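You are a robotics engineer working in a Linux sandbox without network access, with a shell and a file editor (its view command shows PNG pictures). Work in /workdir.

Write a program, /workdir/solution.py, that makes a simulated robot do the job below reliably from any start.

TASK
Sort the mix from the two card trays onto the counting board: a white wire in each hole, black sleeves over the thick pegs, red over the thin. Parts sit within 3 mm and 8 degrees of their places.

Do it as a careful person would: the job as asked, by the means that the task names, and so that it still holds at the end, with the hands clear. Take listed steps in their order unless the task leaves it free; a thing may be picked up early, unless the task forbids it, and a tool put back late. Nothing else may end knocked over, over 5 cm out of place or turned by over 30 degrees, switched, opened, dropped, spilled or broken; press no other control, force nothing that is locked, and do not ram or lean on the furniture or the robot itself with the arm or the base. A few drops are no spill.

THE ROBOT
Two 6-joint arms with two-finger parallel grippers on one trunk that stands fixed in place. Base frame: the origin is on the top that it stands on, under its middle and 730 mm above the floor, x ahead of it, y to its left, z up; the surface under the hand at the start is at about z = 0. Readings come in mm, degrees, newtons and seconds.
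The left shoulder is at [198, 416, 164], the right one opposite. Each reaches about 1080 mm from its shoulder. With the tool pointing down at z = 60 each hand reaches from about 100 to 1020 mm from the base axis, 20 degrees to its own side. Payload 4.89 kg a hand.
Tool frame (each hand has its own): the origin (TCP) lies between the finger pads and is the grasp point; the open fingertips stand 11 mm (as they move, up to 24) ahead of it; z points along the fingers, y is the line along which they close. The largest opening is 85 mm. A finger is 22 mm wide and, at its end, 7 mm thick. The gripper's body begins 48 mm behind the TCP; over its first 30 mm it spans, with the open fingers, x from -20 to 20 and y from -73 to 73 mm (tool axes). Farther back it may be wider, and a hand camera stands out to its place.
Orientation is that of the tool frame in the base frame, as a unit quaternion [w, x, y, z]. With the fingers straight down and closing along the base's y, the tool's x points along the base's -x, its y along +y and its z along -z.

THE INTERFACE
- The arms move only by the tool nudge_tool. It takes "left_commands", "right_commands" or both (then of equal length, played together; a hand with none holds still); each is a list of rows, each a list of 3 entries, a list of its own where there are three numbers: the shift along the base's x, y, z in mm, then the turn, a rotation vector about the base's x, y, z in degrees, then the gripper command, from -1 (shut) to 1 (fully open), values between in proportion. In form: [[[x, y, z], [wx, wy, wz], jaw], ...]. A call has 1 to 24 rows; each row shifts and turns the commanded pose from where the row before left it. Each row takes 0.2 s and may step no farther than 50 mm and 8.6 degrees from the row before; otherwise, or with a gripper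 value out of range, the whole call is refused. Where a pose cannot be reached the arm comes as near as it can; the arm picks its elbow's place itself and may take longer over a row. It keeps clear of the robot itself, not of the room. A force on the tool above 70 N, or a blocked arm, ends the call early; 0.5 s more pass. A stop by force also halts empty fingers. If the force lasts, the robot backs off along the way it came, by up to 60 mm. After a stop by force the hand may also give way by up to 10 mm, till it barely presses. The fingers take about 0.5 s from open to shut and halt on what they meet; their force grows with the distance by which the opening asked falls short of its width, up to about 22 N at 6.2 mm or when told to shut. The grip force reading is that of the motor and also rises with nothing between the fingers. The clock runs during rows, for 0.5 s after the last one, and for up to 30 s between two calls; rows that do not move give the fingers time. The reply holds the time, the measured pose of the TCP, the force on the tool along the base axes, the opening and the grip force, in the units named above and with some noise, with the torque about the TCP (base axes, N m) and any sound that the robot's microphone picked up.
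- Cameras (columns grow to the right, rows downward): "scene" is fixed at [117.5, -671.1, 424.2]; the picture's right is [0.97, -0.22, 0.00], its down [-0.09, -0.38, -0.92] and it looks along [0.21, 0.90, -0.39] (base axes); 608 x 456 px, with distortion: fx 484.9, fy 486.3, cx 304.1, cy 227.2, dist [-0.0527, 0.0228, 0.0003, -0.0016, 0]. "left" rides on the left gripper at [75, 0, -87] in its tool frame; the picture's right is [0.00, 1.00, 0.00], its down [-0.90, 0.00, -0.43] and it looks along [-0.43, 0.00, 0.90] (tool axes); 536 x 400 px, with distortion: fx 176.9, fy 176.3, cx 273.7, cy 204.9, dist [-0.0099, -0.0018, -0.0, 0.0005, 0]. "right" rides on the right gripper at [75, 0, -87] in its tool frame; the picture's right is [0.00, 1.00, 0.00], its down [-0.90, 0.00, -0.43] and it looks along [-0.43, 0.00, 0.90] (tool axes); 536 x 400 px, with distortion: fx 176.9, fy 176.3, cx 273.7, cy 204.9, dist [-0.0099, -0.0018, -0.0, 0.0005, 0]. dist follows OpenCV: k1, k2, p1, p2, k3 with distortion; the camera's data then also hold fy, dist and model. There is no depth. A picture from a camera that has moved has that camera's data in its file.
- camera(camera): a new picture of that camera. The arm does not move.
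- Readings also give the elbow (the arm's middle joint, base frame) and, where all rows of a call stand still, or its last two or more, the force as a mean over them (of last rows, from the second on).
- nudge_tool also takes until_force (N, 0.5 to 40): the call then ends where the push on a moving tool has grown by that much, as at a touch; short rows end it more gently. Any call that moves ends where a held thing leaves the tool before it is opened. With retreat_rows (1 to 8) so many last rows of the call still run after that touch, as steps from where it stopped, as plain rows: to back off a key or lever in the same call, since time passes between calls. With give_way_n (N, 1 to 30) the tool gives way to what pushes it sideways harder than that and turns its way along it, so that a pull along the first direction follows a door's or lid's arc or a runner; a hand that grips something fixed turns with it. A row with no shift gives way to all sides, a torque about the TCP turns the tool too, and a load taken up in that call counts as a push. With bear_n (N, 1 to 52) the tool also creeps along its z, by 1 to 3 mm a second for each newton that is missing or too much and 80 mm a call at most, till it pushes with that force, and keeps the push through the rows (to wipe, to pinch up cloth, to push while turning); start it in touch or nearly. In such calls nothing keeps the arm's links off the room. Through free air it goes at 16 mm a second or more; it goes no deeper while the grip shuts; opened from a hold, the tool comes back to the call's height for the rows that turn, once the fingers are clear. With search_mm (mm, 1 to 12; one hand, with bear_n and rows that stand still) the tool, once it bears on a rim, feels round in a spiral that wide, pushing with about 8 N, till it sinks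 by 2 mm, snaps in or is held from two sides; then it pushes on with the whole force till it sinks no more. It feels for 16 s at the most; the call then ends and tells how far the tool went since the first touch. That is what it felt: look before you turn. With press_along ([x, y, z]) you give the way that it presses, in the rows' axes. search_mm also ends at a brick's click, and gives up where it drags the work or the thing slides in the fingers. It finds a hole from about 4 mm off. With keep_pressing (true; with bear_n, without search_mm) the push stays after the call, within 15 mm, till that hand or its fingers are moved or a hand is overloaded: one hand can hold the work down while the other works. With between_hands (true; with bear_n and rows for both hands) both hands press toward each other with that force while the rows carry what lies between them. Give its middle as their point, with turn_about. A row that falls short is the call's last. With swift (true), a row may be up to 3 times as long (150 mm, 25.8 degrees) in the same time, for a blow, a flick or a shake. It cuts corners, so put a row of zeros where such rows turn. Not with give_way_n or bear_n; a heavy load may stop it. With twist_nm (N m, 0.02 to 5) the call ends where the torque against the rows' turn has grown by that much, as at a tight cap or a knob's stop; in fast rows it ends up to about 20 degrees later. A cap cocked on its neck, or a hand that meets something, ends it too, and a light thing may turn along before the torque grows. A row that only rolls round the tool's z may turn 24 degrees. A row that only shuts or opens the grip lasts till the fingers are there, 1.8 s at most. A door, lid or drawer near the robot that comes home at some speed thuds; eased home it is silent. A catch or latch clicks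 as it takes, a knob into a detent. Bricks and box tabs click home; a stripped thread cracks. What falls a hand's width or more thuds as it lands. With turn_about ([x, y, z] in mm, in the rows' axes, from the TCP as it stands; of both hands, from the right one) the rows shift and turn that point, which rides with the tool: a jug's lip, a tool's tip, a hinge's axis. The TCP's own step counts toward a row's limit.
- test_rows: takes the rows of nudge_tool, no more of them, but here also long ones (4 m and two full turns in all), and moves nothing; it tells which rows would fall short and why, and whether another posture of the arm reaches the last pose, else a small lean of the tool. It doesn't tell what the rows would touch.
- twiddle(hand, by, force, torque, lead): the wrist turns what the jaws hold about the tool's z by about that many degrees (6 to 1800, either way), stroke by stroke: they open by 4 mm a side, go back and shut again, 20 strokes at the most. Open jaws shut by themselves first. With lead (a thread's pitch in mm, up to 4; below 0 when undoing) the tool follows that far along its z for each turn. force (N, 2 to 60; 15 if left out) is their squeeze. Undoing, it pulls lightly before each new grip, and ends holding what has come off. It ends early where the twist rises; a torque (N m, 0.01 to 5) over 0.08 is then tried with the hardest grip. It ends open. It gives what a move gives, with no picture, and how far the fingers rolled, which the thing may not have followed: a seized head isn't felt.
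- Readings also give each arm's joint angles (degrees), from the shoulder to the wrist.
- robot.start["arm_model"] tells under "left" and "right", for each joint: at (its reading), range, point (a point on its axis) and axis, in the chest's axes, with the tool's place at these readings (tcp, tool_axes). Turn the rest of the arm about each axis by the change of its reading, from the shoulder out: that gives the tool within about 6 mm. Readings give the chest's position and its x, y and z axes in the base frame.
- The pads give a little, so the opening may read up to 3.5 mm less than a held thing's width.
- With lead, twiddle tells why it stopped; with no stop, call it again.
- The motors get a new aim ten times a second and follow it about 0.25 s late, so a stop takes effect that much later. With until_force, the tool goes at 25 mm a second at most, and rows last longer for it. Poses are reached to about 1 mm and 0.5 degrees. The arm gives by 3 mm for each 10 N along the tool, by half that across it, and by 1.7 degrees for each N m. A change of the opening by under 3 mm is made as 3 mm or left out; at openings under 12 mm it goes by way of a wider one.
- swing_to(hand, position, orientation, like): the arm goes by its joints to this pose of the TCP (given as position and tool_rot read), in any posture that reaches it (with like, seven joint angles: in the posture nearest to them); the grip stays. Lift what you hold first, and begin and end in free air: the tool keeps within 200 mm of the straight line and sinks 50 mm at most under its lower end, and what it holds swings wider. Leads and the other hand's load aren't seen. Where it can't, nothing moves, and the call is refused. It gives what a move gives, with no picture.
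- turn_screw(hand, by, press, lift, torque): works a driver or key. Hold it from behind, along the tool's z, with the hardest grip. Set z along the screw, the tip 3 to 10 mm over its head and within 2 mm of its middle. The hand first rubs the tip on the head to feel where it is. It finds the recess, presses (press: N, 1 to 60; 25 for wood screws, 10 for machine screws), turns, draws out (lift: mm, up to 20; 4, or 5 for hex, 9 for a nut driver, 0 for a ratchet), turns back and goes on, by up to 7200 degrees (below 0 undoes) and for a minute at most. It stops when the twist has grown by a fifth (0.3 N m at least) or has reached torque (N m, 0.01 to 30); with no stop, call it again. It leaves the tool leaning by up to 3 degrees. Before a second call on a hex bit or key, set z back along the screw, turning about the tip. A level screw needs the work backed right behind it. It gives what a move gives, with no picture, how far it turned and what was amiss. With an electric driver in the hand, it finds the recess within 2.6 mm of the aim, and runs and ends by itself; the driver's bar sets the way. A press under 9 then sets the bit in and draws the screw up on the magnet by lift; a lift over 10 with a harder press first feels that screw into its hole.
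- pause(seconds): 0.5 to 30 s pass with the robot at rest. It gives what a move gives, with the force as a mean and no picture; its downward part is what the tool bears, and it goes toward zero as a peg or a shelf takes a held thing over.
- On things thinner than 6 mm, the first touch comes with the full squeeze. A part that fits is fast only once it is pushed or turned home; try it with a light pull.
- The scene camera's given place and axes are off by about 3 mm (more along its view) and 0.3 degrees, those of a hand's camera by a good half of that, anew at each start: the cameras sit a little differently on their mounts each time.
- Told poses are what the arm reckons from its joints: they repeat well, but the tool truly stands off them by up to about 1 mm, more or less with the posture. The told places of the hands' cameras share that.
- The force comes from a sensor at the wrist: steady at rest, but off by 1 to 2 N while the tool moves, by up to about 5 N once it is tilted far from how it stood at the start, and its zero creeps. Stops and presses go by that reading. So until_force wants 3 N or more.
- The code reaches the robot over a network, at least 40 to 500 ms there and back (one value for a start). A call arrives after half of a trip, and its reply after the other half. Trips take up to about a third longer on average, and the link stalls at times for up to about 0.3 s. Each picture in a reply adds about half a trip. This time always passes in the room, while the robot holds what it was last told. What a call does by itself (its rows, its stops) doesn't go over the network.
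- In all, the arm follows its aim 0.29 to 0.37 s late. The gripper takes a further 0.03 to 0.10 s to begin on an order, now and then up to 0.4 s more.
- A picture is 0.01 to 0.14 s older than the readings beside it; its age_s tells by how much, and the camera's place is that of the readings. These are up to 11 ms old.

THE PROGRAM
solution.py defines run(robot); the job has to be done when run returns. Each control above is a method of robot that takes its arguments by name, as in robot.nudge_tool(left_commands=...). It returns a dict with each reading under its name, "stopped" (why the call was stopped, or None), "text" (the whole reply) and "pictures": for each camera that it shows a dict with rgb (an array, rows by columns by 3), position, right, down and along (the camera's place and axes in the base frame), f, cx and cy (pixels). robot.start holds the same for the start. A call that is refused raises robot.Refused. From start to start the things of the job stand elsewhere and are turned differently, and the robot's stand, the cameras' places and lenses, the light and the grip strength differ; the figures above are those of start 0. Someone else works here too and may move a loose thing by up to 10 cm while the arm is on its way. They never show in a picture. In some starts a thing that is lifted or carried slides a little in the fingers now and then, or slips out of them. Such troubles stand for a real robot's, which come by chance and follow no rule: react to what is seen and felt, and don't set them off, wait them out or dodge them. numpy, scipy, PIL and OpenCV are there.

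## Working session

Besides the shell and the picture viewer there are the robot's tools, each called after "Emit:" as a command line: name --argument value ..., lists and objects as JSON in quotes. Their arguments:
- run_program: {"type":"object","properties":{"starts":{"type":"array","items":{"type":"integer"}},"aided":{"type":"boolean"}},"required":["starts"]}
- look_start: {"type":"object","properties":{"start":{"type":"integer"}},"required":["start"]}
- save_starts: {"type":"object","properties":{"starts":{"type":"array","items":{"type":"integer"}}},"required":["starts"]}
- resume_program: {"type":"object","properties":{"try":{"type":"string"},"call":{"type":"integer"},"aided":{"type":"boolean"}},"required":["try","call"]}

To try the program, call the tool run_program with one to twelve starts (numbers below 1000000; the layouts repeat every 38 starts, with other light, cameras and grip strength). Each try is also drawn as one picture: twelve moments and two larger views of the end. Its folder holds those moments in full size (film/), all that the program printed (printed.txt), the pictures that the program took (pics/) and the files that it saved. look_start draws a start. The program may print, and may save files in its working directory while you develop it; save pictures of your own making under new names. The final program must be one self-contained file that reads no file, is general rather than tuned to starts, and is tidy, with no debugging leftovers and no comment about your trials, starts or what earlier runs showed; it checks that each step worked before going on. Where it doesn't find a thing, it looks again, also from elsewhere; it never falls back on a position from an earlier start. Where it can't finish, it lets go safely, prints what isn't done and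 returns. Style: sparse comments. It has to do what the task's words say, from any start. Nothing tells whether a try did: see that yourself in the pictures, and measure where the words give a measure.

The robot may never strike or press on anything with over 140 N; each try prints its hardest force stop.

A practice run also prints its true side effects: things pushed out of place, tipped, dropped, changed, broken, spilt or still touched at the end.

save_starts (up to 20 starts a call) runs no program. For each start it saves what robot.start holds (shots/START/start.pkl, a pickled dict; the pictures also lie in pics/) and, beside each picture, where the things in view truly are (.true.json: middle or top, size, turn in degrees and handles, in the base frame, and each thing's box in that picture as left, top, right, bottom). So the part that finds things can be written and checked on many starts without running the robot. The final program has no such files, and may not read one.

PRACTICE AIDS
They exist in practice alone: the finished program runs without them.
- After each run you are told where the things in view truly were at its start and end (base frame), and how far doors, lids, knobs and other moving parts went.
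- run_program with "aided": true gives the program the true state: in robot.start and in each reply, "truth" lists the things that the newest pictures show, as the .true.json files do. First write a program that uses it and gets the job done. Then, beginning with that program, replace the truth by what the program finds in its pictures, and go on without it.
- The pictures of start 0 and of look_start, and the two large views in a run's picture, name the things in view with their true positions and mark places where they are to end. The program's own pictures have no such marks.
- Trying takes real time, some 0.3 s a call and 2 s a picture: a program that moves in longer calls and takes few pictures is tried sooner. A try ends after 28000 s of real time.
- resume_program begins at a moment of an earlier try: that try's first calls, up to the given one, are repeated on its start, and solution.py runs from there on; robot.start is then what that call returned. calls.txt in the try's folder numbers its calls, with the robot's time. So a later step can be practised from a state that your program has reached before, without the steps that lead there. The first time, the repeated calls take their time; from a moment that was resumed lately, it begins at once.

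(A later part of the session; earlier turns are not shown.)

```bash
cd /workdir; cat src/z_debug.py; echo ------; cat dev/t27.py; echo ------; cat dev/t28.py; echo -----; cat dev/t33.py; echo ----; cat dev/views.py; echo ----; cat dev/lib.py; ls runs | tail -60
```

```text
# ======== debug hooks (not in the final program)
import pickle as _pk, sys as _sys, time as _time, traceback as _tb
np.set_printoptions(precision=2, suppress=True, linewidth=220)
_LOG = []
_run = run


class _Spy:
    def __init__(s, robot):
        s.r = robot; s.start = robot.start; s.Refused = robot.Refused; s.truth = None
        s.drops = dict(w=0, b=0, r=0); s.rng = np.random.default_rng(int(robot.start['pictures']['scene']['rgb'].sum()))
        _LOG.append(('start', None, robot.start, None))

    def __getattr__(s, name):
        def call(**kw):
            f = _sys._getframe(1); st = []
            while f is not None:
                if isinstance(f.f_locals.get('self'), (Job, Lookout, Planner)): st.append((f.f_code.co_name, f.f_lineno))
                f = f.f_back
            if GREMLIN and name == 'nudge_tool' and st and st[0][0] == 'approach':
                (key, rows), = [(k, v) for k, v in kw.items() if k.endswith('commands')]
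                h = _JOB[0].hands[key[0] == 'r']
                if h.load and len(rows) > 8 and s.drops[h.load.kind.name[0]] < GREMLIN[h.load.kind.name[0]] and s.rng.random() < 0.6:
                    s.drops[h.load.kind.name[0]] += 1
                    k = s.rng.integers(1, len(rows) + 1); jaw = rows[0][2]; O = [0, 0, 0]
                    s.r.nudge_tool(**{key: rows[:k]})
                    out = dict(s.r.nudge_tool(**{key: [[O, O, -0.5]] * 3 + [[O, O, jaw]] * 2}))
                    out['stopped'] = 'the held thing left the tool' if s.rng.random() < 0.8 else None
                    if out['stopped'] is None and rows[k:]: out = s.r.nudge_tool(**{key: rows[k:]})
                    _LOG.append((name, kw, out, st)); _note('GREMLIN', h.load.kind.name, out[key[:-8] + 'position'], out['stopped'])
                    return out
            out = getattr(s.r, name)(**kw)
            _LOG.append((name, kw, out, st))
            if out.get('truth') is not None: s.truth = out['truth']
            return out
        return call


def _note(*a):
    with open('notes.txt', 'a') as f: _print(f'[{len(_LOG) - 1} {_JOB[0].hands[0].reading["t"]:.0f}s]', *a, file=f)


import builtins as _b
_print = _b.print
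def print(*a):
    _note('>>>', *a); _print(len(_LOG) - 1, *[str(x).replace('Trying again: ', '') for x in a])


_JOB = []
_VIEWS = []
_init = Job.__init__
def _init2(self, robot):
    _init(self, robot); _JOB[:] = [self]
Job.__init__ = _init2
_look = Hand.look
def _look2(self):
    v = _look(self); f = _sys._getframe(1)
    keep = {k: x for k, x in f.f_locals.items() if k in ('azimuth', 'lean')}
    if self.load: keep['load'] = (self.load.kind.name, self.load.centre.copy(), self.load.axis.copy())
    for k in ('slot', 'part'):
        x = f.f_locals.get(k)
        if isinstance(x, Part): keep[k] = (x.kind.name, x.centre.copy(), x.axis.copy())
        if isinstance(x, Slot): keep[k] = (x.kind.name, x.y)
    b = self.room.board
    _VIEWS.append(dict(call=len(_LOG) - 1, side=self.side, fn=f.f_code.co_name, line=f.f_lineno, tool=(self.pose.p, self.pose.R), mount=(self.mount.p, self.mount.R),
                       balance=self.balance, width=self.width, board=(b.p, b.R), trays=[(t.p, t.R) for t in self.room.trays], filled=[s.filled for s in self.room.slots], card=self.room.card and (self.room.card[0].p, self.room.card[0].R, self.room.card[1]), held=self.load is not None, **keep))
    return v
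Hand.look = _look2


def _truth(near):
    T = _JOB[0].hands[0].robot.truth
    if not T: return None
    t = min(T, key=lambda t: np.linalg.norm(np.array(t['centre']) - near))
    return np.array(t['centre'], float), t['tilt']


def _traced(name, report):
    cls = Job if hasattr(Job, name) else Lookout; fn = getattr(cls, name); code = fn.__code__
    def wrapped(self, *a, **k):
        box = {}
        def prof(frame, event, arg):
            if event == 'call' and frame.f_code is code and 'f' not in box: box['f'] = frame; _sys.setprofile(None)
        _sys.setprofile(prof)
        try: return fn(self, *a, **k)
        finally:
            _sys.setprofile(None)
            try: report(dict(box['f'].f_locals))
            except Exception as e: _note(name, 'report failed', repr(e))
    setattr(cls, name, wrapped)


def _r(l, *keys):
    return ' '.join(f'{k}={np.round(l[k], 2) if not isinstance(l[k], (bool, str, type(None))) else l[k]}' for k in keys if k in l)


def _pick(l):
    g = l['grasp']; h = g.hand; t = _truth(g.part.centre); d = t[0] - g.part.centre if t else 0 * Z
    _note('PICK', h.side[0], g.part.kind.name[:5], g.part.centre.round(), f'az {g.azimuth:.0f} lean {g.lean} hold {g.hold} w {h.width}/{h.reading[h.side + "_grip_force"]}', _r(l, 'explained', 'error'), f'along {d @ g.axis:.1f} side {d @ np.cross(Z, g.axis):.1f}')


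def _check(l):
    h = l['hand']; P = h.pose; ld = h.load; o = ''
    if l['kind'] is not WIRE: o = f'gauge {np.array(gauge.debug)} lean {np.degrees(np.arctan2(ld.axis[2], -ld.axis[0])):.0f}'
    if _truth(P.p):
        c, tilt = _truth(P(ld.centre)); d = P.local(c) - ld.centre
        o += f' truth-est along {d @ ld.axis:.1f} perp {d @ np.cross(Y, ld.axis):.1f} tilt {min(tilt, 180 - tilt)}'
    _note('    load', o)


def _place(l):
    o = ''
    if 'slot' in l:
        s = l['slot']; c = l['self'].room.seated(s).centre; o = f'y {s.y} '
        if 'board' in l: o += f"board {l['board'](s.at(30)) - l['self'].room.board(s.at(30))} "
        if s.filled: o += f"seat {np.round(wire_shows.debug if s.kind is WIRE else is_seated.debug, 2)} "
        if _truth(c): o += f'truth {_truth(c)[0]} tilt {_truth(c)[1]}'
    _note('  PLACE', _r(l, 'azimuth', 'share', 'miss'), o)


def _inspect(l):
    _note('INSPECT', ''.join('01'[s.filled] for s in l['self'].room.slots))


def _lay(l):
    _note('  LAY', l['pose'].p.round())


def _insert(l):
    _note('    ins', l['attempt'], _r(l, 'push'), f"depth {l['depth']():.1f}/{l['goal']:.1f}", 'end', (l['hand'].pose(l['tip']) - l['mouth'])[:2])


def _scan(l):
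    room = l['self'].room
    _note('SCAN', l['point'].round(), [sum(p.kind is k for p in room.loose) for k in KINDS], [(p.kind.name[0], *p.centre.round().astype(int).tolist(), 'up' * bool(p.standing)) for p in room.loose if np.linalg.norm((p.centre - l['point'])[:2]) < 250 and not any(np.linalg.norm(p.centre - c) < 4 for c in _SEEN)] if len(_LOG) > 40 else '')
    _SEEN.extend(p.centre.copy() for p in room.loose)
_SEEN = []


def _survey(l):
    room = l['self'].room
    _note('SURVEY', room.board.p, round(azimuth_of(room.board.R[:, 0]), 1), _r(l, 'share'), room.card and (room.card[0].p, round(azimuth_of(room.card[0].R[:, 0])), room.card[1]), [h.mount.p for h in l['self'].hands])


for _n, _f in (('pick', _pick), ('place', _place), ('scan', _scan), ('insert', _insert), ('survey', _survey), ('check_load', _check), ('inspect', _inspect), ('lay', _lay)): _traced(_n, _f)


PATIENCE = 20
GREMLIN = None


def run(robot):
    t0 = _time.time()
    try: _run(_Spy(robot))
    except Exception: print(_tb.format_exc())
    finally:
        print('real', round(_time.time() - t0), 'cpu', round(_time.process_time()))
        _pk.dump([(m, _LOG[m['call']][2]['pictures'][m['side']], _LOG[m['call']][2].get('truth')) for m in _VIEWS], open('views.pkl', 'wb'))
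        _pk.dump(([(n, kw, {k: x for k, x in o.items() if k != 'pictures'}, st) for n, kw, o, st in _LOG], _VIEWS), open('log.pkl', 'wb'))
------
from views import *
import os
runs=[r for r in sorted(os.listdir('/workdir/runs')) if r[:3] in sys.argv[1].split(',')]
P=[];N=[];IP=[];IN=[];SP=[];SN=[]
for run in runs:
    V=list(vs(run))
    for v in V:
        m=v.meta
        if m['fn']=='place' and not m['held'] and m['slot'][0][0]=='w':
            room=room_of(m);b=refit_board(v,room.board)[0]
            for s in room.slots:
                if s.kind is WIRE and s.y==m['slot'][1]:
                    wire_shows(v,b,s);sight=b(s.at(34))-v.pose.p
                    P.append((wire_shows.debug,-sight[2]/np.linalg.norm(sight[:2]),m.get('azimuth',0)))
    # inspections
    ins=[v for v in V if v.meta['fn']=='look_down' and abs(v.tool.p[2]-190)<3]
    for k in range(0,len(ins)-2,3):
        room=room_of(ins[k].meta);sc=[]
        for v in ins[k:k+3]:
            b=refit_board(v,room.board)[0];row=[]
            for s in room.slots[:6]:
                wire_shows(v,b,s);sight=b(s.at(34))-v.pose.p;st=-sight[2]/np.linalg.norm(sight[:2])
                row.append(wire_shows.debug/(0.45 if st>1.5 else .15))
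            sc.append(row)
        sc=np.max(sc,0)
        for s,x in zip(room.slots,sc): (IP if s.filled else IN).append(x)
P=np.array(P);print('after place',len(P));print(P[np.argsort(P[:,0]/np.where(P[:,1]>1.5,.45,.15))][:14])
print('inspect pos',len(IP),np.sort(IP)[:12]);print('inspect neg',len(IN),np.sort(IN)[::-1][:12])
------
from views import *
import os
runs=[r for r in sorted(os.listdir('/workdir/runs')) if r[:3] in sys.argv[1].split(',')]
R=[]
for run in runs:
    for v in vs(run,lambda m:m['fn']=='place' and not m['held'] or m['fn']=='look_down' and abs(m['tool'][0][2]-190)<3):
        m=v.meta;room=room_of(m);b=refit_board(v,room.board)[0]
        for s in room.slots[:6]:
            if not v.sees(b([s.at(34),s.at(50)])).all(): continue
            wire_shows(v,b,s);sight=b(s.at(34))-v.pose.p
            R.append((s.filled,-sight[2]/np.linalg.norm(sight[:2]),wire_shows.debug,m['fn']=='place' and m['slot']==(WIRE.name,s.y),np.linalg.norm(sight)))
R=np.array(R);pickle.dump(R,open('ws.pkl','wb'))
for lo,hi in zip([0,.7,1,1.25,1.5,1.75,2,2.5,3.5],[.7,1,1.25,1.5,1.75,2,2.5,3.5,99]):
    S=R[(R[:,1]>=lo)&(R[:,1]<hi)]
    print(lo,hi,'own',int(S[:,3].sum()),np.sort(S[S[:,3]>0,2])[:4],'pos',int(S[:,0].sum()),np.sort(S[S[:,0]>0,2])[:4],'neg',int((S[:,0]==0).sum()),np.sort(S[S[:,0]==0,2])[::-1][:6])
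-----
from views import *
run=sys.argv[1];ims=[]
for v in vs(run,lambda m:m['fn']=='look_down' and 150<m['tool'][0][2]<250):
    room=room_of(v.meta);b,sh=refit_board(v,room.board);o=[]
    for s in room.slots[:6]:
        r=wire_shows(v,b,s);sight=b(s.at(34))-v.pose.p;o.append(f"{'Y' if r else 'n'}{wire_shows.debug:.2f}/{-sight[2]/np.linalg.norm(sight[:2]):.1f}")
    print(v.meta['call'],v.side if hasattr(v,'side') else v.meta['side'],round(sh,2),*o)
    pts=np.array([b(s.at(34)) for s in room.slots[:6]]);px=v.project(pts)
    ims.append(crop(v,px.mean(0),(90,90),3,[(px,(255,0,0))]))
save('a',montage(ims,3))
----
from lib import *
def views(run):
    L,V=pickle.load(open(f'/workdir/runs/{run}/log.pkl','rb'));out=[]
    for m in V:
        pic=L[m['call']][2]['pictures'][m['side']];T=Pose(*m['tool'])
        v=View(pic,T@Pose(*m['mount']),m['width'],m['balance']);v.meta=m;v.tool=T;v.truth=L[m['call']][2].get('truth');out.append(v)
    return L,out
KIND={k.name:k for k in KINDS}
def crop(v,centre,half,k,marks=()):
    c=np.round(centre).astype(int);im=np.clip(v.rgb,0,255).astype(np.uint8)
    im=cv2.getRectSubPix(im,(2*half[0]+1,2*half[1]+1),(float(c[0]),float(c[1])));im=cv2.resize(im,None,fx=k,fy=k,interpolation=cv2.INTER_CUBIC)
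    for pts,col in marks:
        for p in np.atleast_2d(pts): cv2.circle(im,tuple(np.round((p-c+half+.5)*k-.5).astype(int).tolist()),1,col,-1)
    cv2.putText(im,str(v.meta['call']),(3,14),0,.5,(0,255,255),1)
    return im
def vs(run,test=lambda m:True):
    for m,pic,truth in pickle.load(open(f'/workdir/runs/{run}/views.pkl','rb')):
        if test(m):
            T=Pose(*m['tool']);v=View(pic,T@Pose(*m['mount']),m['width'],m['balance']);v.meta=m;v.tool=T;v.truth=truth;v.run=run
            if 'load' in m: v.load=Part(KIND[m['load'][0]],*m['load'][1:])
            yield v
def room_of(m):
    r=Room();r.board=Pose(*m['board']);r.trays=[Pose(*t) for t in m['trays']];r.clutter=np.full((5,5),1e3)
    if m['card']: r.card=(Pose(*m['card'][:2]),m['card'][2])
    for s,f in zip(r.slots,m['filled']): s.filled=f
    return r
def survey(run):
    import json,os
    from PIL import Image
    L,V=pickle.load(open(f'/workdir/runs/{run}/log.pkl','rb'))
    calls=[(i,kw['camera'],L[i-1][2]) for i,(n,kw,o,st) in enumerate(L) if n=='camera' and st and st[0][0]=='survey']
    files=sorted(f for f in glob.glob(f'/workdir/runs/{run}/pics/*.png') if '000_' not in f)[:len(calls)]
    out=[]
    for (i,side,o),f in zip(calls,files):
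        assert side in f
        m=next((m for m in V if m['side']==side),None)
        j=json.load(open(f[:-3]+'json'));j=dict(j);j['rgb']=np.array(Image.open(f))[...,:3]
        T=tool(o,side)
        v=View(j,T@(Pose(*m['mount']) if m else NOM),85,m['balance'] if m else 1.0)
        body=[TRUNK]
        for s in SIDES:
            c,r=arm_spheres(s,inverse(s,tool(o,s)),85);b=np.c_[c[0],r][r>3]
            body.append(b[:len(TUBE)][TUBE<5] if s==side else b)
        v.hide(np.vstack(body));v.side=side;out.append(v)
    return out,V
----
import sys,pickle,time,glob
src=''.join(open(f).read() for f in sorted(glob.glob('/workdir/src/[a-y]_*.py')))
exec(compile(src,'/workdir/dev/_all.py','exec'));open('/workdir/dev/_all.py','w').write(src)
from util import save,grid as montage,load
np.set_printoptions(precision=2,suppress=True,linewidth=200)
def tool(d,h): return Pose(np.array(d[h+'_position'],float),Rotation.from_quat(np.roll(d[h+'_tool_rot'],-1)).as_matrix())
NOM=Pose(np.array([75,0,-87.2]),np.array([[0,1,0],[-.9026,0,-.4305],[-.4305,0,.9026]]).T)
STARTS=(0,1,2,3,4,5,6,7,8,9,10,35)
def dataset(s):
    L=pickle.load(open(f'/workdir/runs/009_start{s}/log.pkl','rb'));V=[None]*len(L)
    for h in SIDES:
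        I=[i for i,d in enumerate(L) if d['cam']==h]
        m,share=calibrate([View(L[i]['pictures'][h],NOM,85) for i in I],85.3)
        assert share>.85,share
        g=white_balance([View(L[i]['pictures'][h],tool(L[i],h)@m,85) for i in I[:2]])
        for i in I: V[i]=View(L[i]['pictures'][h],tool(L[i],h)@m,85,g)
    T={tuple(t['centre']):t for d in L for t in d['truth']}
    return V,list(T.values())
026_start76032
027_start3800
027_start4181
027_start4562
027_start4943
027_start5324
027_start5705
027_start6087
027_start6468
027_start6849
027_start7230
027_start7611
027_start8015
028_start9000
028_start9001
028_start9002
028_start9004
028_start9005
028_start9006
029_start11412
029_start11451
029_start11490
029_start11529
029_start11568
029_start11607
029_start11646
029_start11685
029_start11724
029_start11763
029_start11802
029_start11841
030_start9100
030_start9101
030_start9102
030_start9103
030_start9104
030_start9105
031_start11412
031_start5324
031_start9103
031_start9104
032_start9102
032_start9104
032_start9105
033_start9100
033_start9102
033_start9104
033_start9105
034_start19024
034_start19063
034_start19102
034_start19141
034_start19180
034_start19219
034_start19258
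034_start19297
034_start19336
034_start19375
034_start19386
034_start19453
```

```bash
cd /workdir/dev; python3 t33.py 034_start19453; grep -n -v -e '^\[.*\]     ' ../runs/034_start19453/notes.txt | cut -c1-260 | head -60
```

```text
71 left 0.81 n0.06/2.6 Y1.36/2.8 Y1.11/2.4 n0.03/1.9 Y0.54/1.5 n0.00/1.2
73 left 0.84 n0.02/1.4 Y1.42/1.7 Y1.41/2.2 n0.09/2.7 n0.04/2.8 n0.00/2.3
75 left 0.82 n0.07/1.6 Y1.32/1.9 Y1.51/2.1 n0.00/2.0 n0.00/1.7 n0.05/1.5
398 left 0.76 Y1.56/2.6 Y1.42/2.8 Y0.98/2.4 Y0.63/1.9 Y0.19/1.5 Y0.26/1.2
400 left 0.82 Y1.33/1.4 Y1.44/1.7 Y1.45/2.2 Y1.45/2.7 n0.04/2.7 Y0.93/2.3
402 left 0.83 Y1.36/1.6 Y1.09/1.9 Y1.31/2.1 Y1.09/2.0 n0.13/1.7 Y0.37/1.5
1:[23 40s] SCAN [491. 463.   0.] [3, 3, 2] 
2:[26 48s] SCAN [ 185. -132.    0.] [6, 6, 4] 
3:[26 48s] SURVEY [335.01 159.23   0.02] -45.0 share=0.71 (array([492.47, 108.67,   0.  ]), -45, np.float64(215.0)) [array([ 74.1 ,  -0.45, -86.39]), array([ 76.55,   0.  , -88.18])]
4:[34 65s] PICK r white [230. -88.  13.] az -63 lean 34 hold 26 w 2.4/23.3 error=0.0 along 0.0 side 0.0
7:[45 88s]   PLACE azimuth=-45 miss=[ -0.12   0.41 -10.74] y -21.0 board [ 0.01  0.23 -0.36] seat 1.6799999475479126 
8:[54 109s] PICK r white [ 135. -175.   13.] az 152 lean 34 hold 23 w 2.4/23.1 error=0.0 along 0.0 side 0.0
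11:[67 140s]   PLACE azimuth=120 miss=[ -0.31   0.16 -13.61] y -63.0 board [-0.33  0.44  0.36] seat 0.15000000596046448 
12:[67 140s] >>> Trying again: the white wire doesn't show in its place.
13:[71 156s] SCAN [286. 124.   0.] [5, 6, 4] []
14:[73 160s] SCAN [370. 209.   0.] [5, 6, 4] []
15:[75 163s] SCAN [307. 188.   0.] [5, 6, 4] []
16:[75 163s] INSPECT 0110100000000000
17:[78 172s] SCAN [ 135. -175.   13.] [4, 6, 4] []
18:[87 194s] PICK r white [ 184. -135.   13.] az 136 lean 34 hold 23 w 2.4/23.5 error=0.0 along 0.0 side 0.0
21:[100 225s]   PLACE azimuth=75 miss=[ -0.15   0.22 -12.24] y -105.0 board [-0.16  0.97 -0.28] seat 0.550000011920929 
22:[110 253s] PICK l white [435. 433.  13.] az 123 lean 34 hold 23 w 2.4/23.3 error=0.0 along 0.0 side 0.0
25:[122 276s]   PLACE azimuth=-90 miss=[  0.07  -0.45 -13.74] y 21.0 board [-0.54  0.6  -0.83] seat 1.190000057220459 
26:[130 294s] PICK l white [492. 466.  13.] az 104 lean 34 hold 23 w 2.4/23.0 error=0.0 along 0.0 side 0.0
29:[142 317s]   PLACE azimuth=-65 miss=[  0.3   -0.18 -13.93] y 105.0 board [-0.91 -0.29  0.57] seat 0.9200000166893005 
30:[151 334s] PICK l black [583. 434.  10.] az 48 lean 34 hold 9 w 10.8/1.7 error=-0.24 along 0.0 side 0.0
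34:[165 359s]   PLACE azimuth=-60 miss=[ 0.1  -1.33 -9.73] y 21.0 board [-0.38  0.32 -0.56] seat [0.63 0.94 0.24] 
35:[174 376s] PICK l black [465. 376.  10.] az 12 lean 28 hold 9 w 10.5/2.8 error=0.04 along 0.0 side 0.0
39:[185 397s]   PLACE azimuth=-65 miss=[ 0.04 -0.87 -9.63] y 63.0 board [-1.14 -0.57 -0.52] seat [0.6  0.93 0.8 ] 
40:[194 416s] PICK l black [496. 538.  10.] az 175 lean 34 hold 9 w 10.8/1.3 error=-0.25 along 0.0 side 0.0
44:[207 439s]   PLACE azimuth=-55 miss=[ 0.03 -0.65 -9.04] y 105.0 board [-0.62 -0.28 -0.63] seat [0.59 0.93 0.54] 
45:[219 470s] PICK r black [ 258. -153.   10.] az -6 lean 34 hold 9 w 10.8/2.0 error=-0.05 along 0.0 side 0.0
49:[232 494s]   PLACE azimuth=-45 miss=[-0.05 -0.14 -8.75] y -21.0 board [-0.49  0.22 -0.58] seat [0.64 0.92 0.68] 
50:[241 513s] PICK r black [  89. -131.   10.] az -165 lean 39 hold 9 w 10.5/2.4 error=0.1 along 0.0 side 0.0
54:[255 537s]   PLACE azimuth=-80 miss=[-0.07  0.28 -9.23] y -63.0 board [-0.27  0.67 -0.08] seat [0.62 0.88 0.45] 
55:[260 558s] PICK r black [138. -84.  10.] az -104 lean -12 hold -5.5 w 19.9/0.1  along 0.0 side 0.0
56:[260 558s] >>> Trying again: no room to take the black sleeve.
57:[262 563s] SCAN [138. -84.  10.] [1, 1, 4] []
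58:[273 591s] PICK r black [138. -84.  10.] az -105 lean -12 hold -5.5 w 10.5/1.8 error=0.22 along 0.0 side 0.0
59:[279 609s]   LAY [  99. -135.   30.]
60:[281 614s] SCAN [  97. -130.   10.] [1, 1, 4] [('b', 96, -131, 10, '')]
61:[290 634s] PICK r black [  96. -130.   10.] az 148 lean 34 hold 9 w 10.5/3.5 error=0.06 along 0.0 side 0.0
65:[302 655s]   PLACE azimuth=-75 miss=[-0.04  0.27 -7.97] y -105.0 board [-0.3  -0.48 -1.28] seat [0.62 0.87 0.67] 
66:[312 675s] PICK r red s [ 202. -207.    8.] az -87 lean 34 hold 5 w 7.7/29.0 error=0.14 along 0.0 side 0.0
69:[325 700s]   PLACE azimuth=120 miss=[-0.27 -0.64 -9.28] y -21.0 board [-0.19  1.3  -0.09] seat [0.25 0.62 1.72] 
70:[336 727s] PICK r red s [189. -38.   8.] az -158 lean 34 hold 5 w 7.7/29.0 error=0.37 along 0.0 side 0.0
73:[349 752s]   PLACE azimuth=-90 miss=[ 0.15  0.25 -9.13] y -63.0 board [-0.61  0.72 -0.68] seat [0.57 0.94 0.49] 
74:[361 786s] PICK l red s [526. 404.   8.] az -13 lean 34 hold 5 w 7.7/28.7 error=0.06 along 0.0 side 0.0
77:[374 810s]   PLACE azimuth=-60 miss=[-0.18  0.1  -9.36] y 21.0 board [ 0.06 -0.22 -1.31] seat [0.6  0.96 0.27] 
78:[383 828s] PICK l red s [424. 506.   8.] az 61 lean 34 hold 5 w 7.7/28.6 error=0.23 along 0.0 side 0.0
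81:[396 852s]   PLACE azimuth=-55 miss=[ 0.   -0.3  -9.07] y 63.0 board [-0.13 -0.05 -0.91] seat [0.59 0.95 0.61] 
82:[398 857s] SCAN [286. 124.   0.] [1, 0, 0] []
83:[400 861s] SCAN [370. 209.   0.] [1, 0, 0] []
84:[402 866s] SCAN [307. 188.   0.] [1, 0, 0] []
85:[402 866s] INSPECT 1111111111111111
86:[403 871s] >>> All parts are in place.
87:[403 871s] >>> real 630 cpu 91
```

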